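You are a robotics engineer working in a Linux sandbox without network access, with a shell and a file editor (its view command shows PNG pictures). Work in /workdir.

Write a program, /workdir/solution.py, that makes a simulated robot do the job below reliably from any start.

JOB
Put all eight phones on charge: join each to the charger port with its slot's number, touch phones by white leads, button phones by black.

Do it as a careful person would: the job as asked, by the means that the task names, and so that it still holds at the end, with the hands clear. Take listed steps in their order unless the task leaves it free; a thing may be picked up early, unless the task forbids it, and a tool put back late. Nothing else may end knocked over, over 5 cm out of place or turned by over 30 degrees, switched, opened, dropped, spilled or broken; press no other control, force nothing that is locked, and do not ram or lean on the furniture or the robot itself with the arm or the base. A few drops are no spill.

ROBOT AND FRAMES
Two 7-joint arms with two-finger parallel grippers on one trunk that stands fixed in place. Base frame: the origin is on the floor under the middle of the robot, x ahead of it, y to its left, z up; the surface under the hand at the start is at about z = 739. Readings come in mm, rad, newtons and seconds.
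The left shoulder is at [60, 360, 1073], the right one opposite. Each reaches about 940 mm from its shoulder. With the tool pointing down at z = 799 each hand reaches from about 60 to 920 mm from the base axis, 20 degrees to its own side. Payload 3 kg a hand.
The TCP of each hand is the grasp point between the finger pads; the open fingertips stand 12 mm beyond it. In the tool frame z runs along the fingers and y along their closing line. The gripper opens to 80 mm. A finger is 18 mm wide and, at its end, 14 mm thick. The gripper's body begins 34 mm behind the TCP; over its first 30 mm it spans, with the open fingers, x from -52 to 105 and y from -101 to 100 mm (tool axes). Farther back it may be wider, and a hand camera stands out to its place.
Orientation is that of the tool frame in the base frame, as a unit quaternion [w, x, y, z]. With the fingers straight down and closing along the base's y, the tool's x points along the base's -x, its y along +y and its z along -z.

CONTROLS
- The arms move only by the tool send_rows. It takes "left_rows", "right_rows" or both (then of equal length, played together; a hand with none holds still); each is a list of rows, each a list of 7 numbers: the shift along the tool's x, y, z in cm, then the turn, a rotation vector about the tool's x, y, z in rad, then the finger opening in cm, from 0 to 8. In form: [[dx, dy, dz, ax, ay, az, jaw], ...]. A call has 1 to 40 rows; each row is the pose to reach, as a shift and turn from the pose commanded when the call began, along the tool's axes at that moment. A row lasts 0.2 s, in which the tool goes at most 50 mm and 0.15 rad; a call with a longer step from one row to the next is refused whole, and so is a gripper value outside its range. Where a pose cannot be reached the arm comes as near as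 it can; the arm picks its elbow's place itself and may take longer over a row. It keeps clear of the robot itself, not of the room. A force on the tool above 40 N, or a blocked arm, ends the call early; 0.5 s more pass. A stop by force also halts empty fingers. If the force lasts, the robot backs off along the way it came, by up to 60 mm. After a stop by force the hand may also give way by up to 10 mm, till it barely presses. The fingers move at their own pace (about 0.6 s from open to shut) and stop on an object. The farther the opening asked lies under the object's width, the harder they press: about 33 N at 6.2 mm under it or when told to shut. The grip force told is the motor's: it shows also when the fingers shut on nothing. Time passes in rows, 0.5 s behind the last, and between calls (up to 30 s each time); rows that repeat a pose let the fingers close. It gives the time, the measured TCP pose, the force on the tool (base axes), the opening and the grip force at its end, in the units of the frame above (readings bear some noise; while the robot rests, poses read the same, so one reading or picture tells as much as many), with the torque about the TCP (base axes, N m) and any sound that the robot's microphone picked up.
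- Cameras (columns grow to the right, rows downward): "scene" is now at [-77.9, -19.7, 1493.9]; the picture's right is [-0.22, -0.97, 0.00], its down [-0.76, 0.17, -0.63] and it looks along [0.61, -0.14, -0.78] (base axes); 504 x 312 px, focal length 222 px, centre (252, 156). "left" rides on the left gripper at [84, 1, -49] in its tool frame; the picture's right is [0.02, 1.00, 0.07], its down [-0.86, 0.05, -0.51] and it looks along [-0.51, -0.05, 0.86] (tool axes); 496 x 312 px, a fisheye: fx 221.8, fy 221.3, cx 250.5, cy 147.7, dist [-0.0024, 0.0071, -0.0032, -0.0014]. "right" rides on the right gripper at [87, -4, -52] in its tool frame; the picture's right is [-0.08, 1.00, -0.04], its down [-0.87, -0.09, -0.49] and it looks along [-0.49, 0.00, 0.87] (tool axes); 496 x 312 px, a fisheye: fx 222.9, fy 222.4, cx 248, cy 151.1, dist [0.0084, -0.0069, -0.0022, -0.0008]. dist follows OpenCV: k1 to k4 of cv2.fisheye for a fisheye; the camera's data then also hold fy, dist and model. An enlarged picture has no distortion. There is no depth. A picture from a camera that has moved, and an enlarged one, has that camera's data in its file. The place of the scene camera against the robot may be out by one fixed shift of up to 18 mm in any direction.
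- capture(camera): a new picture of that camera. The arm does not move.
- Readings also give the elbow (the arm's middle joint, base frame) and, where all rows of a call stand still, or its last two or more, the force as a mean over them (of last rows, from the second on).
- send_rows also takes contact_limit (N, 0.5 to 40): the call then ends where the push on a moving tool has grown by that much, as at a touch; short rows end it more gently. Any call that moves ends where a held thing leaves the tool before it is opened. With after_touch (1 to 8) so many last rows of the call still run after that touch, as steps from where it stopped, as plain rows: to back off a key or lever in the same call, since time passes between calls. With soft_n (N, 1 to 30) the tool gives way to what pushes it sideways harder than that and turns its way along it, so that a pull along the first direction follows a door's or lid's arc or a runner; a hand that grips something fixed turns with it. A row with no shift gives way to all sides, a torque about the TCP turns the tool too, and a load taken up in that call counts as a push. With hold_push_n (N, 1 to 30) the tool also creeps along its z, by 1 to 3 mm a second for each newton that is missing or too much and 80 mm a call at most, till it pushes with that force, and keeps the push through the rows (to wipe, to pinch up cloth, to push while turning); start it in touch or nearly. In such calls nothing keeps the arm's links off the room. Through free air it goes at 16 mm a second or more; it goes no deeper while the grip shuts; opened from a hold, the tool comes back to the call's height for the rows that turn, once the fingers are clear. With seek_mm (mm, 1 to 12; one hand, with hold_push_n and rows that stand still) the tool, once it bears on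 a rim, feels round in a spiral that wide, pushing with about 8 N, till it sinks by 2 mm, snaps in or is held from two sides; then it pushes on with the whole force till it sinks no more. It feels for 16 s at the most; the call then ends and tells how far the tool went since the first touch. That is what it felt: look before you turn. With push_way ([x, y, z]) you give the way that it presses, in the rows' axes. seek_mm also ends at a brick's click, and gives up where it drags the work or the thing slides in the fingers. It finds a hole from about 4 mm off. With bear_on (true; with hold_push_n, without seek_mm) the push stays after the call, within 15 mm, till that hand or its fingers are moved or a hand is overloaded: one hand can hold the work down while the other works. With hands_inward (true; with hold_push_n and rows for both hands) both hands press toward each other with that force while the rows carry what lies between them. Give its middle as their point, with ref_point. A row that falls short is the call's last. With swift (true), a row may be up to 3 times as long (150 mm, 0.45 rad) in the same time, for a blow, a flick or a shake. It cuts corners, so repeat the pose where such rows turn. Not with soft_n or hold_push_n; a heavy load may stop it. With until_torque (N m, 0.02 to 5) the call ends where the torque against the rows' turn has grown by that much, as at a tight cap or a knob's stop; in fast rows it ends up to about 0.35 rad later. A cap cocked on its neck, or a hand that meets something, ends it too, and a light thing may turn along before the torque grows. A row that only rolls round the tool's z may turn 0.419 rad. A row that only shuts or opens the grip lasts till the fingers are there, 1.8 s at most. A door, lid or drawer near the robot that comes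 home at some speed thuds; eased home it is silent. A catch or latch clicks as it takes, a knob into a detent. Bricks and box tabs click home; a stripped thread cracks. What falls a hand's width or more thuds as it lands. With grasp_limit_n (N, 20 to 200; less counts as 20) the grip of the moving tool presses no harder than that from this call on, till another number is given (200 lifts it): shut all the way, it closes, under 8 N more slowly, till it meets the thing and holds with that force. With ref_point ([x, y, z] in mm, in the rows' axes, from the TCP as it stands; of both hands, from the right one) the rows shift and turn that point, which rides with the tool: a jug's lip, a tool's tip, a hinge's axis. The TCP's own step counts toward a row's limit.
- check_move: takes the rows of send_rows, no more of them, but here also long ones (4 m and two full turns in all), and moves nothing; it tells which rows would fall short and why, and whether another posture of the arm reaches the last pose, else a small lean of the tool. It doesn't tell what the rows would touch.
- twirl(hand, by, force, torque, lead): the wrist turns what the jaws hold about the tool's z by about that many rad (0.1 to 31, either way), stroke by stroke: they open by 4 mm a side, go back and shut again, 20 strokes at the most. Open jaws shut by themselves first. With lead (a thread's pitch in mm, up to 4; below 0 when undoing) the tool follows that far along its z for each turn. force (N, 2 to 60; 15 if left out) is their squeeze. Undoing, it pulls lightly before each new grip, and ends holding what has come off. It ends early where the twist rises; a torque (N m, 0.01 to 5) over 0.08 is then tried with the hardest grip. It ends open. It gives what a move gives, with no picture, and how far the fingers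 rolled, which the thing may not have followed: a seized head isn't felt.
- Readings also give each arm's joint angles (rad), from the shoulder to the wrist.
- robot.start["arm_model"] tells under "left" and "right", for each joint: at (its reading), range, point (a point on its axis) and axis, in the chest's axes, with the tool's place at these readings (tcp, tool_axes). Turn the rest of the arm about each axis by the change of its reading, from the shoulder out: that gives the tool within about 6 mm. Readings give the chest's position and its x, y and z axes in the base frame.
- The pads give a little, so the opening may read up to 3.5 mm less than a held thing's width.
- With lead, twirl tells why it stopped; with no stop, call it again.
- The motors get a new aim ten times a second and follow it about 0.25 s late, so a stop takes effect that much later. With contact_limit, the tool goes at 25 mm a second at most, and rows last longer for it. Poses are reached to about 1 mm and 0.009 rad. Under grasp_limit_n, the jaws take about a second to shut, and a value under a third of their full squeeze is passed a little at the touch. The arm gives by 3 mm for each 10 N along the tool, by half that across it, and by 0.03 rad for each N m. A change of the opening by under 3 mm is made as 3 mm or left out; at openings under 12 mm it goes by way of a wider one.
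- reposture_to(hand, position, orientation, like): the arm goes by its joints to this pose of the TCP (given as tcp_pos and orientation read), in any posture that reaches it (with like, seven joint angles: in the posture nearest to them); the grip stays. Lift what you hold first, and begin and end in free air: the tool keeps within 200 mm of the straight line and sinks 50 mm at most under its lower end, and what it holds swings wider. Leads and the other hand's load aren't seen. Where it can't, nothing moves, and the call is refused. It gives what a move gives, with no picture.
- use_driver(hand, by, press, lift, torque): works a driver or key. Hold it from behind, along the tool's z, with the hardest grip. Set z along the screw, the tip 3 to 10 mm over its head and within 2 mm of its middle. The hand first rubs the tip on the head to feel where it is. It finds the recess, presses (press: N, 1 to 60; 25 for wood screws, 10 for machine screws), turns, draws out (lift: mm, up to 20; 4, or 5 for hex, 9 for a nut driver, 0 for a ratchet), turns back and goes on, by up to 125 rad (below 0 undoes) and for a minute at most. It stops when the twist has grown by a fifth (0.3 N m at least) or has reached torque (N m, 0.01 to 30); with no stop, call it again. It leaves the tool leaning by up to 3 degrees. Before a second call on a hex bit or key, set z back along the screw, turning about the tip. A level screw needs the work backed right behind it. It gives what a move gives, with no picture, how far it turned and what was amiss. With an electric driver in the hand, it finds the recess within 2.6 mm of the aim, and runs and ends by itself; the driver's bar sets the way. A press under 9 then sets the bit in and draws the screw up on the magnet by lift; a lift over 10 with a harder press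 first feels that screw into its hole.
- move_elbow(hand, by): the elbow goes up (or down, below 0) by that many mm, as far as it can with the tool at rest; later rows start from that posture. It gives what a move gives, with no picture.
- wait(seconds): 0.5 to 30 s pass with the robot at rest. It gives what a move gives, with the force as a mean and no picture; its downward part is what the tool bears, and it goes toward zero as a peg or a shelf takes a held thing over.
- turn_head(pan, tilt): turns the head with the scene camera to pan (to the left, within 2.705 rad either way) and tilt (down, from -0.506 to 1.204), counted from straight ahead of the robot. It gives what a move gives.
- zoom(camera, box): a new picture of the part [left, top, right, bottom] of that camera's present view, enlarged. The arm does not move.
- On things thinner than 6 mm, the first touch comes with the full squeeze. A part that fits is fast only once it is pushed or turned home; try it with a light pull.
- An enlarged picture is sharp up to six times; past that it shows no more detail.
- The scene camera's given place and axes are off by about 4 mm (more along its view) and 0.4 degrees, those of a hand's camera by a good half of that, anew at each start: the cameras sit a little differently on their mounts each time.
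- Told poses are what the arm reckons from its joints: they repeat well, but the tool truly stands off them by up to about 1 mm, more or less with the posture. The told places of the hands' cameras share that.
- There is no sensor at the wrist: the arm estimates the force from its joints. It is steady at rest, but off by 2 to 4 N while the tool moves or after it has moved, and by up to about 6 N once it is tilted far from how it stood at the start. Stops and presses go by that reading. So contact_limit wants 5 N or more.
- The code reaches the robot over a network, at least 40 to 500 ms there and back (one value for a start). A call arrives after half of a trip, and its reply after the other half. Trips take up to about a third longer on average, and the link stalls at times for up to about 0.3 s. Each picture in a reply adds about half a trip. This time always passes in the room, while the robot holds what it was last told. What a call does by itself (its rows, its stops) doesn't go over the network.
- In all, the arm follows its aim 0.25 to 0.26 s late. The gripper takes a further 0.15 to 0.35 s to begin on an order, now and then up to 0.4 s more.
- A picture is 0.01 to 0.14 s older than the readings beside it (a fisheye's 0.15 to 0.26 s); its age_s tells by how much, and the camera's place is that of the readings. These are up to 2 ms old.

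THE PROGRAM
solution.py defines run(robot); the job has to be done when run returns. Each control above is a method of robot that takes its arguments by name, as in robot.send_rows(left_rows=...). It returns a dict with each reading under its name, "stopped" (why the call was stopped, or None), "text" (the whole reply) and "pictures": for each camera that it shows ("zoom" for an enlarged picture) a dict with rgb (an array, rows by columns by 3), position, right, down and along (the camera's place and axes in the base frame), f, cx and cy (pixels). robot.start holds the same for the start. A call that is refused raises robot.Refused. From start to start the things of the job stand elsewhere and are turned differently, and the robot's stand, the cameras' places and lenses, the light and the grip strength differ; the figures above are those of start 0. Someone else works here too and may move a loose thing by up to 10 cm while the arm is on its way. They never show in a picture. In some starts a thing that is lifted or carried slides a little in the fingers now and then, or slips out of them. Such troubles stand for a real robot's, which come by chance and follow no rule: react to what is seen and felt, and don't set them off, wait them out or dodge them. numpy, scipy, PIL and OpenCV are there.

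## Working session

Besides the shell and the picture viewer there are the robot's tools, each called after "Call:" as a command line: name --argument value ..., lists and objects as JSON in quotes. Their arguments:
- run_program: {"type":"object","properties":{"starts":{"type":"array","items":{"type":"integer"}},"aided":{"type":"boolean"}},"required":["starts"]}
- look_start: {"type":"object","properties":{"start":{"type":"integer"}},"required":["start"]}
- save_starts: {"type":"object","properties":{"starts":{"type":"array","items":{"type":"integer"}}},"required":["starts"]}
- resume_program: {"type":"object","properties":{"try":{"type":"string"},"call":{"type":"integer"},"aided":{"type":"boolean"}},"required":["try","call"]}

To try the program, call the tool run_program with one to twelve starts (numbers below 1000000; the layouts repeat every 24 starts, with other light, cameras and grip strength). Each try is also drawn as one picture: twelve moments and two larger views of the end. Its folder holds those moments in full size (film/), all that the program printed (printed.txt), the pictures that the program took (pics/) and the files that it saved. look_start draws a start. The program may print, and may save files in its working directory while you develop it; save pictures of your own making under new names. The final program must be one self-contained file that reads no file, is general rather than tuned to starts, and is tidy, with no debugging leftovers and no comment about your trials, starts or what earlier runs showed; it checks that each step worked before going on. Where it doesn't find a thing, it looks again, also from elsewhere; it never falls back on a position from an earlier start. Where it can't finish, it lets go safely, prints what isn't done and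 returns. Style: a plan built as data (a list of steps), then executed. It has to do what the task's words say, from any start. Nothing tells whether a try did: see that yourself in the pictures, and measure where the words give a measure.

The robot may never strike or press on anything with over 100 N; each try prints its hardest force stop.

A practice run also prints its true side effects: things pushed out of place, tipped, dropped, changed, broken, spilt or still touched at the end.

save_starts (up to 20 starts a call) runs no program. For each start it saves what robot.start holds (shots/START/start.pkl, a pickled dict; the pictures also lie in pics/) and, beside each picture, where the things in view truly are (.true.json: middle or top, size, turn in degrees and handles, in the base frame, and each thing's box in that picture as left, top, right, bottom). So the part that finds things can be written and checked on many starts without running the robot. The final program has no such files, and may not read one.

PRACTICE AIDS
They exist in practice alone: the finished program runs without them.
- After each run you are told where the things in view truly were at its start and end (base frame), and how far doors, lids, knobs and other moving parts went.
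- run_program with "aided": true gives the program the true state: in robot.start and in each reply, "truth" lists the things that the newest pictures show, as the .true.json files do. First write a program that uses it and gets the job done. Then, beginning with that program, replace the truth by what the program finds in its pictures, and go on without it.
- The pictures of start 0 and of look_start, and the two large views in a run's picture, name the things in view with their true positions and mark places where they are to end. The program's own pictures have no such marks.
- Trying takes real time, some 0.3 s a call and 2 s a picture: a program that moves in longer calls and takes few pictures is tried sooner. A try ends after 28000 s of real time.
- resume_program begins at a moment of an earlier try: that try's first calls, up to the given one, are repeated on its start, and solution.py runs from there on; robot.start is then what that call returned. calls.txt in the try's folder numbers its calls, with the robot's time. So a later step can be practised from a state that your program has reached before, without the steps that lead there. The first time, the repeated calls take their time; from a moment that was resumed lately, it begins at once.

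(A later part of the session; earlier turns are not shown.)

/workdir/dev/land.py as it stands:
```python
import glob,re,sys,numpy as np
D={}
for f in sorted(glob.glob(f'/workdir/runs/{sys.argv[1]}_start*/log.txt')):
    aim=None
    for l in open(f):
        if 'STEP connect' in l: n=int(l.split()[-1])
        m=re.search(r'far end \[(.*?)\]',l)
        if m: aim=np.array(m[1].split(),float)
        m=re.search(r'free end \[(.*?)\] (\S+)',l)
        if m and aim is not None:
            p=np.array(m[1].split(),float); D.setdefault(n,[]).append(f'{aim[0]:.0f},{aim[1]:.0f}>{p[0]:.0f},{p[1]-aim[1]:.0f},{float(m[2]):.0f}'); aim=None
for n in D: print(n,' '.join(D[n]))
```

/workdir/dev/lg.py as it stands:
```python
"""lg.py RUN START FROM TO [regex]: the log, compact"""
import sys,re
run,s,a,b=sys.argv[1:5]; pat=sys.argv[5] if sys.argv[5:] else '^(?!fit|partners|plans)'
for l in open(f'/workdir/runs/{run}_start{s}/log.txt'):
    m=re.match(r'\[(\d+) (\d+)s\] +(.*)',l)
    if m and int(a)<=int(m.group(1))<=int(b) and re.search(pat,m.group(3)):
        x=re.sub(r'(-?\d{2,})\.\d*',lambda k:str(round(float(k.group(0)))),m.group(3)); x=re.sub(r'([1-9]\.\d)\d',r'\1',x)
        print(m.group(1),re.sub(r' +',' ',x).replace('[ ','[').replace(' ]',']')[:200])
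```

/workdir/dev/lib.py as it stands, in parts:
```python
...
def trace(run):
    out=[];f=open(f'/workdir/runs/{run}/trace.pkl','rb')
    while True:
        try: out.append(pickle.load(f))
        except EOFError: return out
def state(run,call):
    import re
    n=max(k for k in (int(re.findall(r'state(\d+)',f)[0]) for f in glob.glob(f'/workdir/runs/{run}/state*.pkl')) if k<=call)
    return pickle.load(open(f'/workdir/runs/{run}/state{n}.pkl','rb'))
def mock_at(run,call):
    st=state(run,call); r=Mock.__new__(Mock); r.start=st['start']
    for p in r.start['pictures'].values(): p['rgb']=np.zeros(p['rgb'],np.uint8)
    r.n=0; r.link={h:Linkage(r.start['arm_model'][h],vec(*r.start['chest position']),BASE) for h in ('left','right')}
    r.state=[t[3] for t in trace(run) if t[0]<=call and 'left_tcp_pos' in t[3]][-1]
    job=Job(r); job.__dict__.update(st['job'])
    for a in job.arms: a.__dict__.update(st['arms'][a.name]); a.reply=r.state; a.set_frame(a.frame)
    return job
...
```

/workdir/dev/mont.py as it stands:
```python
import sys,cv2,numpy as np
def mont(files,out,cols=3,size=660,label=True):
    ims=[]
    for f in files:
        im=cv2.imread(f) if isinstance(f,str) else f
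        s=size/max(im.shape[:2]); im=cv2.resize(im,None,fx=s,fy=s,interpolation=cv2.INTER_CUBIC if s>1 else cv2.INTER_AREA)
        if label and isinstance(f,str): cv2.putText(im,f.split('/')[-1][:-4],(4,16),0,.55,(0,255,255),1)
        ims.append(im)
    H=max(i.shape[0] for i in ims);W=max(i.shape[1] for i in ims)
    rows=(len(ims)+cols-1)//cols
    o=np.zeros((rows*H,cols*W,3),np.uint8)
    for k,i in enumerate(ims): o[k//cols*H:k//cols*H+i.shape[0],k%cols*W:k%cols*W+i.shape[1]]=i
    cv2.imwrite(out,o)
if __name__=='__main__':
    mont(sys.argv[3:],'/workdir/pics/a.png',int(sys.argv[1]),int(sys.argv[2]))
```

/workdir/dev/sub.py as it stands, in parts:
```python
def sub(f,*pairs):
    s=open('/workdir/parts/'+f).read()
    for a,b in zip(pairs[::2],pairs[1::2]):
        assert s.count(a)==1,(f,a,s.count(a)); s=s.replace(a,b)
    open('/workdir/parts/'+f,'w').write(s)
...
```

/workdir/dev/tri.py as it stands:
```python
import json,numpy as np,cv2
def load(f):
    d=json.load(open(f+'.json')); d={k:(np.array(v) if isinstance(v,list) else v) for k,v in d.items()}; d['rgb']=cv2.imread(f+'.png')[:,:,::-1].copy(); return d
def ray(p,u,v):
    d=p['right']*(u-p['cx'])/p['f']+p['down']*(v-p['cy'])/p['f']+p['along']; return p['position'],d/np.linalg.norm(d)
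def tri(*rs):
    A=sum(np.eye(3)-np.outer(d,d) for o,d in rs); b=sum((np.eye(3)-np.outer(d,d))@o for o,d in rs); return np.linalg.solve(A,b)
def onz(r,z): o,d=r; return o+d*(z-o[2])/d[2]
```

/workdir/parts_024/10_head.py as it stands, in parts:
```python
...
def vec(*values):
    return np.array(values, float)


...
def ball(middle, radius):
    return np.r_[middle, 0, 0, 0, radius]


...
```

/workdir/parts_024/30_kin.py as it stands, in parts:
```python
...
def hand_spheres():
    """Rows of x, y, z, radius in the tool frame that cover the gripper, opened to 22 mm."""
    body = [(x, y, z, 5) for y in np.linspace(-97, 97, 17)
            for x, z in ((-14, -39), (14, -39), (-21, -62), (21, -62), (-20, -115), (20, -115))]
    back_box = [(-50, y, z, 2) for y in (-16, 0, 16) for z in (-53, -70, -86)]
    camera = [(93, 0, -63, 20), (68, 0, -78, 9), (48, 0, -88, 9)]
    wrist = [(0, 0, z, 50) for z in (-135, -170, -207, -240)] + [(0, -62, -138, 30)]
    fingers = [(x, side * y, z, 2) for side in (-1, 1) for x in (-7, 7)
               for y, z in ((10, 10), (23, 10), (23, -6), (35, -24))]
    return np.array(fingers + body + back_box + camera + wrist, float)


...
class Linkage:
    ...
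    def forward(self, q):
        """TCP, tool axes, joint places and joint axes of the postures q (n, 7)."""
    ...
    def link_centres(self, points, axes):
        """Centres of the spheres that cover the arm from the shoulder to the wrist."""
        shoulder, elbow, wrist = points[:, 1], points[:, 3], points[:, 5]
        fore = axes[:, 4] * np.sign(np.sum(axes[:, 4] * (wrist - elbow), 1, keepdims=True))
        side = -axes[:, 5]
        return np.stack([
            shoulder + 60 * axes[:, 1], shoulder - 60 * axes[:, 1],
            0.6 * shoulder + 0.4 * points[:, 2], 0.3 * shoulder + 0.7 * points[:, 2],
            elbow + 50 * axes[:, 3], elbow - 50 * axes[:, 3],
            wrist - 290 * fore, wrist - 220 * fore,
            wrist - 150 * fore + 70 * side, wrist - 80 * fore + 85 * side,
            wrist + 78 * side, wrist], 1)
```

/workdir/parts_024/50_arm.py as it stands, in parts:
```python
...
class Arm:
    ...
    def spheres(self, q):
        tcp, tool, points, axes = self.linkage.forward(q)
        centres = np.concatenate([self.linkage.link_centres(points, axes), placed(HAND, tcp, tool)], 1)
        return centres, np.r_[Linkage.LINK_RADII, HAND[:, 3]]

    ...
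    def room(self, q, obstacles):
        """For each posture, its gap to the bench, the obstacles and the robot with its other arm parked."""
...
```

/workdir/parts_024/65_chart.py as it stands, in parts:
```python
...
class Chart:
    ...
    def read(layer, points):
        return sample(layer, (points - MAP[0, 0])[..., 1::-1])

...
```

```bash
cd /workdir && cat > dev/t_elbow.py <<'E'
exec(open('/workdir/dev/lib.py').read())
import re
rows=[]
for run in sorted(glob.glob('runs/02[35]_start*')):
    run=run.split('/')[1]
    T=trace(run)
    for c,n,k,r in T:
        if 'left_tcp_pos' not in r: continue
        h='left' if ('left_rows' in k or k.get('hand')=='left') else 'right'
        q=np.array(r[h+'_joint angles'])
        rows.append((run,c,n,h,q,'out of reach' in r['text'],r['text']))
Q=np.array([r[4] for r in rows]); print(len(Q),'elbow hist',np.histogram(Q[:,3],[2.5,2.6,2.7,2.75,2.8,2.85,2.9,2.95,3.0,3.1]))
print(state('025_start20',100)['start']['arm_model']['right']['range'])
seen=set()
for r in rows:
    if r[5]:
        key=(r[0],tuple(r[4].round(0)))
        if key in seen: continue
        seen.add(key)
        m=re.search(r'[^\n]*out of reach[^\n]*',r[6])
        print(r[:4],r[4],m[0][:230])
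print('high ok')
for r in rows:
    if r[4][3]>2.86 and not r[5]:
        key=(r[0],tuple(r[4].round(0)),1)
        if key in seen: continue
        seen.add(key); print(r[:4],r[4])
E
python dev/t_elbow.py
```

```text
16441 elbow hist (array([2097, 1455,  436,  255,  150,   95,   66,   94,  128]), array([2.5 , 2.6 , 2.7 , 2.75, 2.8 , 2.85, 2.9 , 2.95, 3.  , 3.1 ]))
[[-2.86234, 2.86234], [-1.72788, 1.72788], [-2.86234, 2.86234], [0.10472, 3.03687], [-2.86234, 2.86234], [-0.57596, 3.12414], [-3.64774, 2.07694]]
('023_start2', 60, 'send_rows', 'left') [-2.29  0.26  2.85  3.   -0.09  0.47  2.08] left hand out of reach, approached as far as the arm can: row 4 (row 4: joint 3, 4, 7 at its end (1 is at the shoulder); short by 5.0 mm and 0.14 rad)
('023_start2', 81, 'send_rows', 'left') [-1.49  0.47  1.91  2.94 -0.98  0.66 -3.64] left hand out of reach, approached as far as the arm can: row 4 (row 4: the arm would meet the robot's body; short by 0.0 mm and 0.087 rad)
('023_start2', 106, 'send_rows', 'left') [-0.06 -0.31  1.02  3.03  1.28  0.26 -3.64] left hand out of reach, approached as far as the arm can: row 18 (row 18: joint 4, 7 at its end (1 is at the shoulder); short by 1.0 mm and 0.087 rad)
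('023_start2', 109, 'send_rows', 'left') [ 1.5  -0.52 -1.25  3.02 -0.87  0.35 -3.47] left hand out of reach, approached as far as the arm can: row 10 (row 10: the arm would meet the robot's body; short by 10.0 mm and 0.017 rad)
('023_start2', 116, 'send_rows', 'left') [-1.57  0.89  2.09  2.95 -1.1   1.07 -3.22] left hand out of reach, approached as far as the arm can: row 11 (row 11: the arm would meet the robot's body; short by 10.0 mm and 0.052 rad)
('023_start2', 126, 'send_rows', 'left') [ 1.46 -0.72 -0.84  3.03 -1.17  1.08 -2.62] left hand out of reach, approached as far as the arm can: row 6 (row 6: the arm would meet the robot's body; short by 9.0 mm and 0.122 rad)
('023_start2', 129, 'send_rows', 'left') [ 1.24 -0.39 -1.02  3.03 -1.    0.29 -3.45] left hand out of reach, approached as far as the arm can: row 7 (row 7: the arm would meet the robot's body; short by 12.0 mm and 0.07 rad)
('023_start2', 144, 'send_rows', 'left') [ 1.4  -0.27 -1.16  3.02 -0.94  0.21 -3.58] left hand out of reach, approached as far as the arm can: row 5 (row 5: the arm would meet the robot's body; short by 9.0 mm and 0.087 rad)
('023_start2', 155, 'send_rows', 'left') [-1.75  0.47  2.04  3.03 -0.93  0.41 -3.5 ] left hand out of reach, approached as far as the arm can: row 6 (row 6: the arm would meet the robot's body; short by 5.0 mm and 0.052 rad)
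('023_start2', 163, 'send_rows', 'left') [-1.74  0.47  2.03  3.03 -0.93  0.41 -3.51] left hand out of reach, approached as far as the arm can: row 1 (row 1: the arm would meet the robot's body; short by 0.0 mm and 0.087 rad)
('023_start2', 172, 'send_rows', 'left') [-1.61  0.41  1.88  3.02 -0.79  0.26 -0.76] left hand out of reach, approached as far as the arm can: row 19 (row 19: the arm would meet the robot's body; short by 6.0 mm and 0.087 rad)
('023_start2', 206, 'send_rows', 'left') [-1.75  1.2   1.28  2.83 -1.44  0.56 -3.38] left hand out of reach, approached as far as the arm can: row 6 (row 6: the arm would meet the robot's body; short by 6.0 mm and 0.017 rad)
('023_start2', 217, 'send_rows', 'left') [ 1.36 -0.92 -1.32  3.02 -0.9   0.38 -3.51] left hand out of reach, approached as far as the arm can: row 7 (row 7: the arm would meet the robot's body; short by 10.0 mm and 0.017 rad)
('023_start2', 287, 'send_rows', 'left') [ 2.28 -0.46 -1.91  2.83 -1.22  0.55 -2.92] left hand out of reach, approached as far as the arm can: row 3 (row 3: the arm would meet the robot's body; short by 21.0 mm and 0.0 rad)
('023_start2', 293, 'send_rows', 'left') [ 2.05 -0.9  -1.75  2.82 -1.45  0.98 -2.83] left hand out of reach, approached as far as the arm can: row 1 (row 1: the arm would meet the robot's body; short by 25.0 mm and 0.0 rad)
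('023_start2', 1525, 'send_rows', 'left') [ 1.15 -0.91 -1.06  3.03 -1.05  0.93 -2.47] left hand out of reach, approached as far as the arm can: row 16 (row 16: the arm would meet the robot's body; short by 21.0 mm and 0.105 rad)
('025_start17', 581, 'send_rows', 'right') [-1.73  0.66  1.98  2.99 -0.91  0.86 -0.8 ] right hand out of reach, approached as far as the arm can: row 10 (row 10: the arm would meet the robot's body; short by 6.0 mm and 0.052 rad)
('025_start20', 104, 'send_rows', 'right') [ 1.49 -0.38 -1.13  2.87 -1.93  0.52  2.07] right hand out of reach, approached as far as the arm can: row 1 (row 1: the arm would meet the robot's body; short by 19.0 mm and 0.0 rad)
('025_start20', 291, 'send_rows', 'left') [ 0.5   1.62  1.38  1.11 -1.53  1.38 -3.65] left hand out of reach, approached as far as the arm can: row 5 (row 5: joint 7 at its end (1 is at the shoulder); short by 8.0 mm and 0.0 rad)
high ok
('023_start0', 96, 'reposture_to', 'right') [-0.66 -0.77  1.28  2.91  1.29  0.59 -0.75]
('023_start0', 123, 'send_rows', 'right') [-0.66 -0.74  1.15  2.94  1.1   0.64 -0.39]
('023_start10', 1232, 'send_rows', 'left') [-0.67 -0.21  1.08  2.97  0.81  0.25 -0.63]
('023_start10', 1238, 'send_rows', 'left') [-1.98  0.27  1.91  2.96 -0.91  0.28  0.55]
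('023_start10', 1244, 'send_rows', 'left') [ 0.36 -0.14 -0.21  3.02 -0.12  0.16  0.  ]
('023_start10', 1251, 'send_rows', 'left') [ 0.01  0.24  0.37  2.9   0.84 -0.14 -0.72]
('023_start10', 1256, 'send_rows', 'left') [ 0.62 -0.15 -0.55  3.01 -0.36  0.17  0.18]
('023_start10', 1257, 'reposture_to', 'left') [ 0.58 -0.58 -0.48  2.92 -0.39  0.72  0.21]
('023_start2', 55, 'send_rows', 'left') [-0.29 -0.59  1.05  2.89  0.65  0.78  1.25]
('023_start2', 56, 'send_rows', 'left') [-0.39 -0.53  1.32  2.94  0.86  0.62  1.74]
('023_start2', 59, 'send_rows', 'left') [-2.01  0.35  2.49  2.97 -0.15  0.58  1.81]
('023_start2', 68, 'reposture_to', 'left') [ 1.7  -0.51 -1.28  2.93 -0.99  0.7  -3.29]
('023_start2', 78, 'send_rows', 'left') [-1.47  0.49  1.89  2.93 -0.96  0.69 -3.32]
('023_start2', 89, 'reposture_to', 'left') [ 0.95 -0.19 -0.15  2.96 -1.14  0.7  -1.23]
('023_start2', 91, 'send_rows', 'left') [ 1.08 -0.26 -0.59  3.03 -0.42  0.36 -0.6 ]
('023_start2', 95, 'send_rows', 'left') [ 0.05 -0.28  0.75  3.02  0.54  0.38 -1.23]
('023_start2', 98, 'send_rows', 'left') [-1.6   0.43  1.95  2.98 -0.91  0.52 -0.27]
('023_start2', 101, 'send_rows', 'left') [ 0.14 -0.27  0.63  3.03  0.45  0.36 -1.18]
('023_start2', 124, 'reposture_to', 'left') [ 0.77 -0.42  0.17  2.93 -0.67  1.18 -2.53]
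('023_start2', 142, 'reposture_to', 'left') [ 1.52 -0.01 -1.11  2.88 -1.29  0.32 -3.3 ]
('023_start2', 183, 'send_rows', 'left') [ 0.1  -0.29  0.7   3.03  1.21  0.37 -1.86]
('023_start2', 186, 'send_rows', 'left') [-0.32 -0.49  1.17  3.    1.41  0.61 -1.96]
('023_start2', 191, 'send_rows', 'left') [-0.47 -0.73  1.35  2.99  1.52  0.86 -1.99]
('023_start2', 236, 'send_rows', 'left') [ 0.3  -0.33  0.28  3.02 -1.17  0.25 -3.41]
('023_start2', 321, 'send_rows', 'left') [ 1.67 -0.4  -1.21  2.92 -0.84  0.62 -3.19]
('023_start2', 929, 'send_rows', 'right') [-0.13  0.02  0.39  2.89 -0.05  0.23 -1.42]
('023_start2', 972, 'reposture_to', 'left') [ 0.01 -0.52  0.56  2.97  0.64  0.65 -1.92]
('023_start2', 973, 'reposture_to', 'left') [ 0.   -0.14  0.5   2.91  0.45  0.39 -1.98]
('023_start2', 980, 'send_rows', 'left') [ 0.02  0.19  0.42  2.88  0.21  0.1  -1.83]
('023_start2', 1272, 'send_rows', 'left') [-0.52 -0.41  1.06  3.03  1.09  0.45 -1.49]
('023_start2', 1287, 'send_rows', 'left') [ 0.94 -0.35 -0.93  3.03 -0.74  0.43 -3.38]
('023_start2', 1296, 'send_rows', 'left') [-2.05  0.43  2.02  3.01 -0.9   0.49 -3.27]
('023_start2', 1300, 'send_rows', 'left') [ 1.14 -0.45 -1.17  3.   -0.95  0.52 -3.24]
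('023_start2', 1315, 'send_rows', 'left') [ 1.15 -0.47 -1.18  3.   -0.96  0.54 -0.08]
('023_start2', 1547, 'send_rows', 'left') [-1.8   0.67  1.87  2.9  -0.78  0.95 -3.09]
('023_start2', 1627, 'send_rows', 'left') [-0.3  -0.33  0.82  2.97  0.3   0.67 -0.47]
('023_start2', 1634, 'send_rows', 'left') [-0.62  0.14  0.87  2.93 -0.57  0.41  0.1 ]
('023_start2', 1639, 'send_rows', 'left') [-0.37 -0.36  0.92  2.97  0.35  0.67 -0.55]
('023_start2', 1640, 'reposture_to', 'left') [-0.32 -0.39  0.87  3.02  0.57  0.59 -0.67]
('023_start2', 1833, 'send_rows', 'left') [ 0.   -0.21  0.38  3.03  0.55  0.26 -1.07]
('023_start5', 93, 'reposture_to', 'right') [-0.41 -0.71  1.26  2.92  1.22  0.5  -0.49]
('023_start5', 184, 'reposture_to', 'right') [-0.14 -0.26  0.29  2.9   1.34  1.45 -1.71]
('023_start5', 194, 'reposture_to', 'right') [-0.07 -0.52  0.52  2.9   1.31  1.16 -1.38]
('023_start5', 340, 'reposture_to', 'right') [-0.46 -0.3   0.72  2.88  1.48  1.5  -1.69]
('023_start5', 348, 'reposture_to', 'right') [-0.44 -0.29  0.69  2.88  1.48  1.5  -1.7 ]
('023_start5', 397, 'reposture_to', 'right') [-1.53 -0.91  1.35  3.01  1.33  1.19 -2.92]
('023_start5', 400, 'send_rows', 'right') [-1.44 -0.85  1.54  2.98  1.51  1.1  -2.8 ]
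('023_start5', 402, 'send_rows', 'right') [-1.64 -0.84  1.52  3.    1.44  1.11 -2.99]
('023_start5', 404, 'send_rows', 'right') [-1.84 -0.81  1.78  2.94  1.6   1.05 -3.1 ]
('023_start5', 409, 'send_rows', 'right') [-1.5  -0.9   1.34  3.02  1.32  1.16 -2.92]
('023_start5', 606, 'send_rows', 'right') [-1.37 -0.93  1.53  2.99  1.46  1.39 -3.07]
('023_start5', 615, 'reposture_to', 'right') [-0.99 -1.15  0.92  2.97  0.99  1.53 -2.74]
('023_start7', 643, 'reposture_to', 'right') [-0.28 -1.11  1.32  2.91  1.15  0.18 -0.25]
('023_start8', 790, 'reposture_to', 'left') [-0.33 -0.41  0.78  2.87  0.97  0.69 -1.95]
('023_start8', 907, 'send_rows', 'left') [ 0.06 -0.15  0.5   2.96  0.5   0.25 -0.9 ]
('023_start8', 914, 'send_rows', 'left') [ 0.18  0.19  0.27  2.93  0.07 -0.05 -0.58]
('023_start8', 919, 'send_rows', 'left') [-0.2  -0.18  0.81  2.94  0.65  0.28 -0.96]
('023_start8', 1110, 'reposture_to', 'left') [ 0.12 -0.1   0.38  2.9   1.21  0.19 -1.66]
('023_start8', 1123, 'reposture_to', 'left') [-0.66 -0.21  1.13  2.87  0.51  0.41 -1.  ]
('023_start8', 1130, 'send_rows', 'right') [ 0.06 -0.48 -0.08  2.87  1.06  1.31 -1.19]
('023_start9', 1136, 'send_rows', 'left') [-0.12 -0.21  0.86  2.98  0.68  0.26 -0.66]
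('023_start9', 1141, 'send_rows', 'left') [ 1.19 -0.21 -0.8   2.99 -0.52  0.23  0.15]
('023_start9', 1146, 'send_rows', 'left') [-1.59  0.34  1.88  2.94 -0.93  0.35  0.43]
('023_start9', 1148, 'reposture_to', 'left') [ 0.2  -0.18  0.47  3.    0.42  0.21 -0.48]
('023_start9', 1153, 'send_rows', 'left') [ 0.08 -0.02  0.56  2.99  0.3   0.06 -0.41]
('023_start9', 1157, 'send_rows', 'left') [ 0.5   0.33 -0.01  2.92 -0.16 -0.2  -0.15]
('023_start9', 1587, 'reposture_to', 'left') [ 0.1  -0.11  0.42  2.9   1.16  0.25 -1.77]
('023_start9', 1600, 'reposture_to', 'left') [-0.47 -0.18  0.98  2.88  0.41  0.39 -1.06]
('025_start15', 54, 'reposture_to', 'left') [-0.37 -0.87  1.48  3.02  1.38  0.88 -2.03]
('025_start15', 59, 'send_rows', 'left') [-0.52 -0.81  1.67  2.99  1.52  0.8  -2.12]
('025_start17', 464, 'reposture_to', 'left') [-0.34 -0.89  0.77  2.9   1.97  1.1   1.03]
('025_start17', 471, 'send_rows', 'right') [-0.47 -0.74  1.23  2.86  1.05  0.64 -0.24]
('025_start17', 577, 'send_rows', 'right') [-0.49 -1.56  1.65  3.02  1.65  1.55 -2.3 ]
('025_start17', 613, 'send_rows', 'right') [-0.48 -1.02  1.5   3.03  1.44  1.03 -2.28]
('025_start17', 650, 'send_rows', 'right') [-0.49 -1.42  1.61  3.02  1.59  1.42 -2.31]
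('025_start18', 527, 'send_rows', 'right') [-0.12 -0.16  0.19  3.    0.11  0.29 -1.23]
('025_start2', 54, 'reposture_to', 'left') [-0.5  -0.96  1.52  2.9   1.24  0.98  1.5 ]
('025_start2', 57, 'send_rows', 'left') [-0.75 -0.9   1.67  2.91  1.36  0.87  1.26]
('025_start2', 242, 'reposture_to', 'left') [-2.06  0.8   1.68  2.92  1.63  0.91  0.88]
('025_start20', 102, 'send_rows', 'right') [ 1.49 -0.38 -1.13  2.87 -1.93  0.52  2.07]
('025_start20', 202, 'send_rows', 'right') [ 1.6  -0.69 -1.23  2.88 -1.4   0.71  1.21]
('025_start20', 208, 'send_rows', 'right') [ 1.4  -0.41 -1.07  2.9  -1.29  0.47  1.48]
('025_start20', 259, 'send_rows', 'right') [-0.02 -0.16  0.14  3.03  0.07  0.27 -1.02]
('025_start20', 263, 'send_rows', 'right') [-2.04  0.34  1.88  2.97 -0.88  0.43 -0.38]
('025_start20', 282, 'send_rows', 'right') [ 0.72 -0.2  -0.78  3.01 -0.47  0.3  -0.66]
('025_start20', 334, 'send_rows', 'right') [ 1.39 -0.1  -1.68  2.98 -0.6   0.18 -2.44]
('025_start21', 346, 'send_rows', 'right') [ 0.36 -0.14 -0.05  3.   -0.03  0.28 -1.18]
```

```bash
cd /workdir && cat > dev/t_elbow.py <<'E'
exec(open('/workdir/dev/lib.py').read())
import re
job=mock_at('025_start20',100)
rows=[]
for run in sorted(glob.glob('runs/02[35]_start*')):
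    run=run.split('/')[1]
    for c,n,k,r in trace(run):
        if 'left_tcp_pos' not in r: continue
        h='left' if ('left_rows' in k or k.get('hand')=='left') else 'right'
        q=np.array(r[h+'_joint angles'])
        if q[3]>2.7: rows.append((h,q,"robot's body" in r['text']))
def feats(h,q):
    arm=job.left if h=='left' else job.right
    c,rad=arm.spheres(q[None]); c=c[0]
    d=np.linalg.norm(c[6:12,None]-c[None,:4],axis=-1)
    return np.r_[d[:,0],d[:,1]].round(), arm.room(q[None],[ball(vec(0,0,-9999),1)])[0].round()
seen=set()
for h,q,bad in rows:
    if bad and tuple(q.round(0)) not in seen:
        seen.add(tuple(q.round(0))); print(h,q[3:5],*feats(h,q))
F=np.array([feats(h,q)[0] for h,q,bad in rows if not bad]); print(np.percentile(F,[0,1,5],axis=0))
E
python dev/t_elbow.py
```

```text
left [ 2.94 -0.98] [340. 306. 230. 215. 242. 301. 272. 222. 146. 121. 148. 190.] -8.0
left [ 3.02 -0.87] [262. 208. 136. 110. 133. 165. 330. 292. 217. 198. 220. 275.] -19.0
left [ 2.95 -1.1 ] [336. 302. 219. 201. 229. 295. 274. 225. 145. 119. 146. 193.] -10.0
left [ 3.03 -1.17] [268. 216. 135. 105. 131. 176. 322. 282. 191. 165. 191. 260.] -24.0
left [ 3.03 -1.  ] [264. 211. 136. 109. 132. 168. 325. 286. 202. 179. 203. 266.] -20.0
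left [ 3.02 -0.94] [263. 209. 136. 108. 132. 166. 328. 290. 210. 189. 213. 272.] -21.0
left [ 3.03 -0.93] [326. 288. 207. 186. 209. 268. 263. 209. 137. 110. 133. 165.] -19.0
left [ 3.03 -0.93] [327. 288. 208. 186. 209. 268. 263. 209. 137. 110. 133. 166.] -19.0
left [ 3.02 -0.79] [329. 291. 220. 202. 223. 273. 261. 207. 139. 115. 136. 163.] -14.0
left [ 2.83 -1.44] [354. 327. 246. 236. 269. 338. 285. 242. 147. 120. 156. 224.] -9.0
left [ 3.02 -0.9 ] [261. 207. 132. 104. 128. 163. 330. 293. 217. 198. 221. 275.] -25.0
left [ 2.83 -1.22] [285. 242. 150. 124. 159. 223. 353. 326. 250. 241. 273. 336.] -5.0
left [ 2.82 -1.45] [285. 242. 147. 121. 157. 224. 355. 330. 249. 238. 272. 342.] -8.0
left [ 3.03 -1.05] [264. 210. 132. 102. 127. 167. 326. 287. 201. 178. 202. 267.] -27.0
right [ 2.99 -0.91] [267. 214. 225. 226. 232. 175. 332. 296. 333. 341. 347. 282.] 30.0
right [ 2.87 -1.93] [347. 318. 367. 381. 391. 323. 282. 237. 273. 280. 287. 215.] 70.0
[[259.   204.   106.    59.    98.   159.   260.   205.   141.   110.   138.   160.  ]
 [264.   210.   114.    73.74 108.74 170.   264.   211.   160.48 138.22 170.   170.74]
 [277.7  230.7  153.   130.7  159.7  204.7  279.7  233.   202.   182.7  210.   204.7 ]]
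```

```bash
cd /workdir && cat > dev/t_x.py <<'E'
exec(open('/workdir/dev/lib.py').read())
job=mock_at('025_start20',100)
for q in (vec(0,0,0,1.57,0,1.57,0),vec(-1.73,0.66,1.98,2.99,-0.91,0.86,-0.8),vec(-1.75,0.47,2.04,3.03,-0.93,0.41,-3.5)):
  for a in job.arms:
    tcp,tool,points,axes=a.linkage.forward(q[None]); print(a.name,(points[0]-points[0,0]).round().tolist(),axes[0].round(2).tolist()[3:6]); print('   ',(a.linkage.link_centres(points,axes)[0]-points[0,0]).round().tolist())
E
python dev/t_x.py
```

```text
left [[0.0, 0.0, 0.0], [0.0, 0.0, 0.0], [0.0, -0.0, 316.0], [82.0, -2.0, 316.0], [466.0, -10.0, 399.0], [466.0, -10.0, 399.0], [554.0, -12.0, 292.0]] [[0.02, 1.0, 0.0], [-1.0, 0.02, -0.0], [0.02, 1.0, -0.0]]
    [[1.0, 60.0, 0.0], [-1.0, -60.0, 0.0], [0.0, -0.0, 126.0], [0.0, -0.0, 221.0], [84.0, 48.0, 316.0], [81.0, -52.0, 316.0], [176.0, -4.0, 399.0], [246.0, -5.0, 399.0], [315.0, -77.0, 399.0], [384.0, -93.0, 399.0], [465.0, -88.0, 399.0], [466.0, -10.0, 399.0]]
right [[0.0, 0.0, 0.0], [0.0, 0.0, 0.0], [-0.0, 0.0, 316.0], [82.0, -2.0, 316.0], [466.0, -10.0, 399.0], [466.0, -10.0, 399.0], [555.0, -12.0, 292.0]] [[0.02, 1.0, -0.0], [1.0, -0.02, 0.0], [0.02, 1.0, -0.0]]
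    [[1.0, 60.0, 0.0], [-1.0, -60.0, 0.0], [-0.0, 0.0, 126.0], [-0.0, 0.0, 221.0], [84.0, 48.0, 316.0], [81.0, -52.0, 316.0], [176.0, -4.0, 399.0], [246.0, -5.0, 399.0], [315.0, -77.0, 399.0], [385.0, -93.0, 399.0], [465.0, -88.0, 399.0], [466.0, -10.0, 399.0]]
left [[0.0, 0.0, 0.0], [0.0, 0.0, 0.0], [-27.0, 192.0, 250.0], [52.0, 177.0, 270.0], [216.0, -72.0, 14.0], [216.0, -72.0, 14.0], [239.0, -142.0, -104.0]] [[0.29, 0.77, -0.56], [-0.23, 0.63, 0.74], [0.91, 0.4, -0.06]]
    [[-59.0, -8.0, 0.0], [59.0, 8.0, 0.0], [-11.0, 77.0, 100.0], [-19.0, 134.0, 175.0], [67.0, 215.0, 242.0], [37.0, 138.0, 298.0], [150.0, 110.0, 230.0], [166.0, 66.0, 177.0], [118.0, -6.0, 130.0], [120.0, -56.0, 78.0], [144.0, -103.0, 19.0], [216.0, -72.0, 14.0]]
right [[0.0, 0.0, 0.0], [0.0, 0.0, 0.0], [-35.0, -191.0, 250.0], [44.0, -179.0, 270.0], [219.0, 63.0, 14.0], [219.0, 63.0, 14.0], [245.0, 132.0, -104.0]] [[-0.26, 0.78, 0.56], [0.25, 0.62, -0.74], [-0.9, 0.44, 0.06]]
    [[59.0, -11.0, 0.0], [-59.0, 11.0, 0.0], [-14.0, -76.0, 100.0], [-24.0, -133.0, 175.0], [31.0, -139.0, 298.0], [57.0, -218.0, 242.0], [145.0, -116.0, 230.0], [163.0, -73.0, 177.0], [243.0, -61.0, 121.0], [274.0, -24.0, 68.0], [288.0, 29.0, 9.0], [219.0, 63.0, 14.0]]
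left [[0.0, 0.0, 0.0], [0.0, -0.0, 0.0], [-23.0, 141.0, 282.0], [55.0, 120.0, 299.0], [200.0, -79.0, -8.0], [200.0, -79.0, -8.0], [234.0, -172.0, -104.0]] [[0.32, 0.86, -0.4], [-0.18, 0.47, 0.86], [0.94, 0.35, 0.0]]
    [[-59.0, -9.0, 0.0], [59.0, 9.0, 0.0], [-9.0, 57.0, 113.0], [-16.0, 99.0, 197.0], [71.0, 163.0, 278.0], [39.0, 77.0, 319.0], [149.0, 59.0, 242.0], [161.0, 25.0, 182.0], [108.0, -32.0, 122.0], [106.0, -70.0, 61.0], [126.0, -106.0, -8.0], [200.0, -79.0, -8.0]]
right [[0.0, 0.0, 0.0], [0.0, 0.0, 0.0], [-29.0, -140.0, 282.0], [50.0, -122.0, 299.0], [203.0, 70.0, -8.0], [203.0, 70.0, -8.0], [242.0, 162.0, -104.0]] [[-0.28, 0.87, 0.4], [0.2, 0.47, -0.86], [-0.92, 0.39, -0.0]]
    [[59.0, -12.0, 0.0], [-59.0, 12.0, 0.0], [-11.0, -56.0, 113.0], [-20.0, -98.0, 197.0], [36.0, -79.0, 319.0], [64.0, -166.0, 278.0], [146.0, -65.0, 242.0], [160.0, -32.0, 182.0], [238.0, -27.0, 122.0], [266.0, 0.0, 61.0], [275.0, 40.0, -8.0], [203.0, 70.0, -8.0]]
```

```bash
cd /workdir && cat > /tmp/e.py <<'E'
exec(open('/workdir/dev/sub.py').read())
sub('30_kin.py','''        fore = axes[:, 4] * np.sign(np.sum(axes[:, 4] * (wrist - elbow), 1, keepdims=True))
        side = -axes[:, 5]
''','''        handedness = np.sign(np.sum(axes[:, 4] * (wrist - elbow), 1, keepdims=True))
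        fore, side = handedness * axes[:, 4], handedness * axes[:, 5]
''','+ [(0, -62, -138, 30)]','+ [(0, y, -138, 30) for y in (-62, 62)]')
E
python /tmp/e.py; python dev/t_elbow.py | tail -6
```

```text
left [ 3.03 -1.05] [264. 210. 132. 102. 127. 167. 326. 287. 201. 178. 202. 267.] -27.0
right [ 2.99 -0.91] [267. 214. 142. 117. 141. 175. 332. 296. 219. 200. 225. 282.] -12.0
right [ 2.87 -1.93] [347. 318. 242. 230. 260. 323. 282. 237. 144. 116. 150. 215.] -13.0
[[259.   204.   138.   111.   135.   159.   260.   205.   141.   110.   138.   160.  ]
 [264.   210.   145.74 121.   148.   170.   264.   211.   144.   116.   148.74 170.74]
 [277.7  230.7  186.4  172.   193.5  204.7  279.7  233.   174.7  157.   191.4  204.7 ]]
```

```bash
cd /workdir && python dev/sum.py 025; python dev/lg.py 025 20 280 295;  python dev/lg.py 025 2 355 370; python dev/lg.py 025 19 350 368
```

```text
2 (645s): #8@39 C UNPLUG@140+ HEARD@147+ !148:END FORCE@157+ C !279:END mm !368:MET ms
8 (874s): #8@39 C P #7@208 C UNPLUG@302+ HEARD@310+ !311:END FORCE@319+ C !437:END ROLLED@473 C r P #6@614 m
14 (557s): #8@34 C UNPLUG@144 HEARD@151+ !152:END FORCE@161 C P #7@331 m
15 (99s): #8@39 m
16 (252s): #8@30 C UNPLUG@147 HEARD@153 !154:END STOPPED@163 m
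17 (902s): #8@39 r !276:NOGO HEARD@329 r C7 P #7@551 REFUSED@576+ SHORT@581+ m
18 (810s): #8@34 C2 P #7@217 C UNPLUG@324 HEARD@331 !332:END FORCE@340 C P #6@505 REFUSED@526+ m
19 (545s): #8@39 REFUSED@87 C P #7@209 C UNPLUG@312 HEARD@319 !320:END FORCE@328 m !365:HOLD m
20 (536s): #8@39 REFUSED@101+ SHORT@104+ !104:STOP m !206:STOP HEARD@259 m !291:MET m
21 (483s): #8@39 C UNPLUG@157+ HEARD@163+ !164:END FORCE@173 C !308:END STOPPED@317 REFUSED@345+ m
22 (437s): #8@39 r C UNPLUG@158 HEARD@166 !167:END FORCE@176 C s
23 (596s): #8@34 r C r P #7@202 m C r P #6@396 m
281 REFUSED reposture_to it found no way there; nothing moved
281 from right [0.5 -0.97 -0.25 2.7 -0.57 1.2 -0.37] to [1.2 -1.0 -1.5 2.9 -1.4 1.0 -0.07] [-59 -219 112]
281 edge_over 39 [136 39] [-0.53 0.82 0.78 0.11 0.94 -0.73 -0.57]
287 reach left black 16 [-59 -219 4.6] 60 hold 11 3.1 0 to [-85 139 12]
287 move_lead left black 16 
289 lies black 16 0.98 is 16 0.47 0.29 [-53 -209 4.8] [57 3.8 2.6]
291 SHORT clock: 466
291 touch 21 [-0.31 -0.59 0.3]
291 SETBACK the fingers met something above the bench
295 setback the fingers met something above the bench
295 STEP connect 8
360 reach right black 16 [-113 145 8.2] 66 hold 11 0 0 to [-85 221 12]
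360 move_lead right black 16 
365 lies black 16 0.91 is 16 0.47 0.27 [-108 155 2.3] [67 0.95 -2.4]
368 touch 9.8 [-0.56 0.37 0.1]
368 SETBACK the fingers met something above the bench
353 identify black 9.5 0.97 is 9.5 0.45 0.45 [-94 -18 5.6] [-116 4.1 -20]
354 identify black 16 0.96 is 16 0.48 0.38 [-77 161 6.6] [42 -0.7 -89]
355 identify black 9.5 0.79 is 16 0.37 0.36 [-44 93 5.5] [63 4.5 -62]
355 plugs [(16, -77, 161, 42, -89, 0.96), (9.5, -94, -18, -116, -20, 0.97)]
355 far end [-80 125 0.]
355 front 16 [-77 161 6.6] 42 [(87, 12), (86, 15)]
360 reach left black 16 [-114 131 6.6] 34 hold 48 3.1 0 to [-85 258 12]
360 move_lead left black 16 
363 touch 3.5 [0.22 -0.18 1.9]
365 closed left None 0.00 0.0 [-0.91 -0. 1.3]
365 SETBACK the fingers do not hold what they should
```

```bash
cd /workdir && python dev/land.py 023; echo; python dev/land.py 025; python dev/sum.py 023; diff <(grep -n "def to_port" -A8 parts_023/80_job.py | cut -d- -f2-) <(grep -n "def to_port" -A8 parts/80_job.py| cut -d- -f2-); grep -n "def end_spots" -A16 parts_023/80_job.py
```

```text
8 -120,133>-116,-94,118 -90,81>-74,-103,109 -90,159>-87,-92,105 -90,159>-90,-94,102 -90,185>-89,-91,101 -90,159>-83,-95,101 -90,185>-86,-96,101 -90,185>-85,-98,104 -90,185>-99,-94,113 -120,55>-95,-83,118 -90,81>-68,-101,98 -90,133>-86,-92,103
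7 -90,215>-87,-101,101 -90,215>-85,-96,102 -90,215>-87,-101,101 -90,215>-23,-58,-54 -90,215>-96,-105,103 -90,215>-82,-107,103 -90,215>-84,-104,97 -90,215>-86,-98,95 -90,215>-87,-97,101 -90,215>-81,-95,91 -90,215>-87,-100,104 -90,215>-103,-112,123
6 -90,245>-70,-109,120 -90,245>-77,-85,113 -90,245>-72,-109,105 -90,245>-71,-104,105 -90,245>-79,-81,104 -120,245>-92,-114,115 -90,245>-75,-83,103 -90,245>-76,-86,107 -90,245>-67,-107,115 -90,245>-73,-98,128 -90,245>-77,-83,110
5 -90,275>-76,-102,113 -90,275>-98,-103,109 -90,275>-66,-109,119 -90,275>-82,-104,116 -90,275>-77,-86,117 -90,275>-61,-93,97 -90,275>-79,-127,84 -90,275>-67,-117,118 -90,275>-70,-104,118 -90,275>-72,-108,119 -90,275>-68,-110,122
4 -90,305>-93,-73,134 -90,305>-88,-77,121 -90,305>-91,-86,127 -90,305>-93,-74,125 -90,305>-76,-71,115 -90,305>-89,-79,131 -90,305>-81,-71,113 -90,305>-90,-77,135 -90,305>-87,-77,116 -90,305>-90,-75,117 -90,305>-82,-72,122 -90,305>-82,-75,112
3 -90,335>-88,-78,117 -90,335>-71,-100,111 -90,335>-90,-99,89 -90,335>-90,-83,125 -90,335>-121,-58,135 -90,335>-95,-90,122 -90,335>-82,-86,108 -90,335>-99,-88,126 -90,335>-88,-78,122 -90,335>-99,-85,124 -90,335>-117,-60,132
2 -90,365>-74,-86,126 -90,365>-68,-90,103 -90,365>-73,-84,125 -90,365>-70,-84,120 -90,365>-75,-105,111 -90,365>-76,-108,117 -90,365>-66,-235,127 -90,365>-68,-74,121 -90,365>-73,-81,124 -90,365>-72,-112,123
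1 -90,395>-66,-103,115 -90,395>-84,-92,116 -90,395>-93,-104,132 -90,395>-76,-105,128 -90,395>-74,-87,107

8 -80,95>-51,-143,111 -110,43>-113,-7,123 -80,95>-82,-28,106 -95,43>-82,-50,99 -80,95>-72,-51,105 -80,95>-54,-121,113 -110,69>-44,-144,-67 -80,95>-42,-169,-73 -110,69>-105,0,98 -80,95>-92,-22,105 -80,69>-66,-53,112
7 -80,125>-42,-169,83 -80,125>-64,-38,91 -80,125>-48,-124,105 -80,125>-81,-47,110 -80,125>-49,-129,114 -80,125>-50,-137,108 -80,125>-71,-0,99
0 (2269s): #8@34 C P #7@201 C P #6@361 m C P #5@577 REFUSED@603+ m C P #4@790 REFUSED@826 C P #3@944 m C P #2@1127 m C ROLLED@1286 REFUSED@1295 r PRESS@1335 #1@1347 !1363:ROOM !1380:ROOM !1398:ROOM !1447:NONE
2 (2709s): #8@39 REFUSED@54+ SHORT@60+ CANNOT@69+ !255:hands can't meet !287:STOP C P #7@462 C UNPLUG@553 !557:fingers met somethin P #6@627 mm ROLLED@754 C2 P #5@904 m r C2 P #4@1134 C s REFUSED@1271+ r PRESS@1361 #3@1374 HEARD@1375+ C2 UNPLUG@1464 C REFUSED@1524+ SHORT@1525+ P #2@1683 m C REFUSED@1832+ P #1@1892 !1911:ROOM !1936:ROOM !1962:ROOM s HEARD@2002+ STOPPED@2006 !2006:STOP
4 (2032s): #8@34 C P #7@192 C P #6@346 m C P #5@550 m C STOPPED@705 P #4@752 C r P #3@911 m C r P #2@1104 m r C ROLLED@1265 P #1@1311 mm ROLLED@1409 REFUSED@1420 C P
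5 (2180s): #8@39 C P #7@222 C P #6@376 m C P #5@581 m C P #4@784 C P #3@937 m STOPPED@951 !951:MET m C ROLLED@1110 P #2@1153 m !1171:HOLD mm C P #1@1402 s !1426:MET s C P
6 (2906s): #8@39 C P #7@200 C P #6@358 m r C P #5@566 m C r PRESS@773 !792:NOGO HEARD@794 UNPLUG@820+ !824:fingers met somethin !857:fingers met somethin !893:fingers met somethin #4@893 r C P #3@1049 mm C P2 #2@1266 m r !1494:NOGO ROLLED@1532+ r C STOPPED@1595 !1595:right arm met someth HEARD@1596 UNPLUG@1625 !1630:HOLD P #1@1698 !1707:ROOM !1715:ROOM !1723:ROOM m !1748:HOLD
7 (2462s): #8@39 C P #7@191 r C UNPLUG@278 !282:fingers met somethin P #6@353 m r C r PRESS@562 !581:NOGO UNPLUG@606+ !610:fingers met somethin !642:fingers met somethin !676:fingers met somethin #5@676 m C P #4@881 C P #3@1038 m C UNPLUG@1170 !1174:fingers met somethin P #2@1239 m C P #1@1441 m C !1610:HOLD ROLLED@1642 r P REFUSED@1688
8 (1656s): #8@39 C s !149:MET s STOPPED@173 !173:MET s !197:MET s !220:MET #7@224 C UNPLUG@314 !318:fingers met somethin P #6@389 !407:ROOM !423:ROOM !441:ROOM s !465:MET #5@469 s !500:HOLD s !532:MET s !565:HOLD s !596:MET #4@600 C P #3@756 m C UNPLUG@891 !895:fingers met somethin REFUSED@906 P #2@962 m C ROLLED@1121 REFUSED@1129 P #1@1166 !1184:ROOM !1218:ROOM !1253:ROOM !1296:ROOM
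9 (2694s): #8@39 r C P #7@208 r C UNPLUG@300 HEARD@304 C P #6@419 C P #5@574 m C !714:left arm finds no wa P #4@787 C REFUSED@873 P #3@948 m C UNPLUG@1076 HEARD@1080 C REFUSED@1135+ P #2@1204 m C P #1@1411 mm C ROLLED@1598 REFUSED@1607 P
10 (2483s): #8@39 C P #7@192 HEARD@193 r C P #6@347 m C P #5@550 m r C P #4@748 C P #3@902 !911:ROOM m C ROLLED@1064 REFUSED@1072 P4 #2@1140 !1150:ROOM m STOPPED@1180 HEARD@1180 !1180:STOP m REFUSED@1231+ C ROLLED@1338 P2 #1@1394 m STOPPED@1408+ !1408:MET m !1442:MET m !1478:HOLD m !1513:MET
11 (2342s): #8@39 C P #7@201 C UNPLUG@292 !296:fingers met somethin P #6@366 m C P #5@579 m C P2 #4@806 C P2 #3@972 m C UNPLUG@1080 HEARD@1084 C P #2@1195 m C ROLLED@1355 REFUSED@1363 P #1@1401 m C P
12 (1562s): #8@34 C P #7@192 C s P #6@384 m C P #5@587 m !619:HOLD m HEARD@667 C2 P #4@835 C P #3@993 m C ROLLED@1140 REFUSED@1149 !1158:left arm finds no wa HEARD@1163 !1164:left arm finds no wa !1164:left arm finds no wa !1164:left arm finds no wa #2@1164 !1164:left arm finds no wa !1164:left arm finds no wa !1164:left arm finds no wa !1164:left arm finds no wa #1@1164 !1164:left arm finds no wa !1164:left arm finds no wa !1164:left arm finds no wa !1164:left arm finds no wa
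13 (1316s): #8@34 C P #7@192 r C P #6@347 m C P #5@551 m HEARD@636 C P #4@755 m C ROLLED@902 !918:left arm finds no wa HEARD@924 !924:left arm finds no wa !924:left arm finds no wa !924:left arm finds no wa #3@924 !924:left arm finds no wa !924:left arm finds no wa !924:left arm finds no wa !924:left arm finds no wa #2@924 !924:left arm finds no wa !924:left arm finds no wa !924:left arm finds no wa !924:left arm finds no wa #1@924 !924:left arm finds no wa !924:left arm finds no wa !924:left arm finds no wa !924:left arm finds no wa
2c2
<     """The right hand's way to stand the hanging lead's end on a spot and lay the lead toward the port."""
---
>     """The right hand's way to set the hanging lead's end down by a spot and lay the lead toward the port."""
4c4
<     hang = far_end + vec(-30, -55, HANGING), attitude(-2.3, 0)
---
>     hang = far_end + vec(-40, 35, HANGING), attitude(-2.3, 0)
156:    def end_spots(self, number, chart, cord):
157-        """Spots for the free end of the lead in a port, the best first."""
158-        port = PORTS[number]
159-
160-        def cost(spot):
161-            confusion = sum(np.linalg.norm(spot - other) < 55 for other in self.other_ends)
162-            crowding = chart.littered(spot, np.pi / 2, (-90, 20), (0.5, 45), cord)
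163-            return (abs(np.linalg.norm(spot - port) - 310) / 150 + abs(spot[0] + 85) / 100
164-                    + confusion + crowding / 400 + self.wear(spot))
165-
166-        return sorted(spots([-120, -90, -60], port[1] + np.arange(160, 291, 26)), key=cost)
167-
168-    def loose_plugs(self, colour):
169-        """A chart with plugs of loose leads, charger plugs if any show. The left side is cleared first."""
170-        def hopeful(plugs):
171-            return sorted((plug for plug in plugs if self.wear(plug.place, 20) < 2), key=lambda plug: plug.place[0])
172-
```

```bash
cd /workdir && python dev/lg.py 025 17 100 290 "mouth|probe|SEATED" | head -60; for s in 16 21 22 23 18; do echo == $s; python dev/lg.py 025 $s 60 500 "mouth|SEATED" | head -12; done
```

```text
112 mouth [-0.2 -1.9 -0.28] 0.49
112 mouth [0.6 -0.31 0.42] 0.70
116 mouth [0.16 -0.58 0.69] 0.50
116 mouth [0.54 -0.28 0.37] 0.68
119 probe (0, 0) 0.76 [-0.32 3.8 14] [0.26 -0.25 -0.76]
125 mouth [0.28 0.24 0.97] 0.52
125 mouth [0.62 -0.32 0.43] 0.69
128 mouth [-0.22 -2.0 -0.36] 0.54
128 mouth [0.58 -0.33 0.45] 0.70
134 probe (0, 0) 1.0 [1.6 2.7 14] [-0.23 0.11 -1.0]
140 mouth [0.27 0.54 0.97] 0.54
140 mouth [0.56 -0.35 0.5] 0.71
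143 mouth [0.35 -0.73 1.2] 0.53
143 mouth [0.55 -0.33 0.47] 0.70
149 probe (0, 0) 1.8 [-0.65 3.4 10] [-0.54 -0.07 -1.8]
163 mouth [0.21 -0.89 0.82] 0.29
163 mouth [0.7 -0.4 0.55] 0.61
166 mouth [0.24 0.06 0.93] 0.30
166 mouth [0.64 -0.34 0.45] 0.62
172 probe (1.3, 0) 1.4 [2.1 2.6 12] [1.3 -0.72 -1.4]
186 mouth [0.31 0.13 1.2] 0.55
186 mouth [0.58 -0.34 0.48] 0.68
189 mouth [0.31 1.0 1.0] 0.55
189 mouth [0.6 -0.32 0.44] 0.66
195 probe (-1.3, 0) 0.83 [1.1 4.0 14] [-0.77 0.15 -0.83]
201 mouth [0.11 -0.66 0.47] 0.30
201 mouth [0.63 -0.34 0.46] 0.69
204 mouth [0.12 0.66 0.3] 0.28
204 mouth [0.64 -0.32 0.42] 0.70
210 probe (0, 1.2) 0.98 [1.3 3.2 14] [0.32 1.0 -0.98]
216 mouth [0.33 0.2 1.1] 0.53
216 mouth [0.57 -0.35 0.49] 0.69
219 mouth [0.35 -0.7 1.2] 0.52
219 mouth [0.55 -0.32 0.45] 0.69
225 probe (0, -1.2) 1.1 [2.1 4.7 14] [0.57 -1.2 -1.1]
231 mouth [0.17 0.14 0.65] 0.30
231 mouth [0.68 -0.36 0.48] 0.67
234 mouth [0.02 0.15 0.05] 0.28
234 mouth [0.67 -0.36 0.48] 0.65
240 probe (2.6, 0) 1.7 [1.3 3.4 11] [2.2 -0.22 -1.7]
254 mouth [-0.12 -1.9 -0.23] 0.51
254 mouth [0.55 -0.34 0.49] 0.67
257 mouth [0.2 -1.9 0.91] 0.44
257 mouth [0.55 -0.33 0.48] 0.68
263 probe (-2.6, 0) 1.5 [-0.02 3.8 11] [-2.4 -0.35 -1.5]
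== 16
95 mouth [0.45 -1.1 1.2] 0.73
95 mouth [0.54 0.7 -1.6] 0.75
99 mouth [0.47 -1.1 1.5] 0.69
99 mouth [0.57 0.73 -1.7] 0.67
105 SEATED 16 (0, 0) 8.9 8.0 [-0.61 -1.2 -8.9]
== 21
103 mouth [0.15 -0.01 0.46] 0.74
103 mouth [0.86 0.12 -0.55] 0.74
107 mouth [0.1 0.9 0.31] 0.72
107 mouth [0.77 0.12 -0.53] 0.65
113 SEATED 16 (0, 0) 9.2 11 [-0.12 -1.2 -9.2]
244 mouth [0.11 -0.3 0.35] 0.70
244 mouth [0.63 0.17 -0.58] 0.51
248 mouth [0.06 -0.17 0.25] 0.68
248 mouth [0.42 0.39 -0.94] 0.48
255 SEATED 16 (0, 0) 9.0 20 [0.43 -0.48 -9.0]
== 22
113 mouth [0.2 -0.21 0.65] 0.68
113 mouth [-0.24 -0.2 0.48] 0.67
117 mouth [0.03 -0.26 0.23] 0.67
117 mouth [-0.15 -0.21 0.47] 0.66
125 SEATED 16 (0, 0) 9.1 18 [0.04 -0.62 -9.1]
247 mouth [0.05 -0.49 0.23] 0.69
247 mouth [-0.14 -0.19 0.44] 0.66
251 mouth [0.06 -0.36 0.34] 0.67
251 mouth [-0.14 -0.19 0.44] 0.63
257 SEATED 16 (0, 0) 7.7 12 [-0.06 -0.14 -7.7]
== 23
100 mouth [0.28 -0.25 0.9] 0.70
100 mouth [-0.33 -0.27 0.66] 0.68
104 mouth [0.13 -0.48 0.48] 0.68
104 mouth [-0.29 -0.25 0.61] 0.66
111 SEATED 16 (0, 0) 8.3 10 [-0.46 -0.38 -8.3]
178 mouth [0.14 -0.48 0.29] 0.67
178 mouth [0.07 -0.26 0.51] 0.57
181 mouth [0.05 -0.36 0.11] 0.66
181 mouth [0.14 -0.3 0.56] 0.57
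192 SEATED 9.5 (0, 0) 13 18 [-0.78 -0.14 -13]
301 mouth [0.04 -0.84 0.13] 0.67
301 mouth [-0.68 -0.49 1.2] 0.70
== 18
100 mouth [0.08 0.44 0.18] 0.51
100 mouth [2.2 -0.68 0.58] 0.56
104 mouth [0.13 1.0 0.24] 0.48
104 mouth [2.1 -0.51 0.29] 0.56
113 mouth [0.23 1.2 0.71] 0.44
113 mouth [2.1 -0.51 0.27] 0.54
116 mouth [0.21 0.6 0.62] 0.44
116 mouth [2.2 -0.53 0.31] 0.53
126 SEATED 16 (0, 0) 9.4 16 [-0.11 -0.41 -9.4]
195 mouth [0.09 0.01 0.21] 0.62
195 mouth [0.81 0. -0.28] 0.57
198 mouth [0.06 0.08 0.15] 0.62
```

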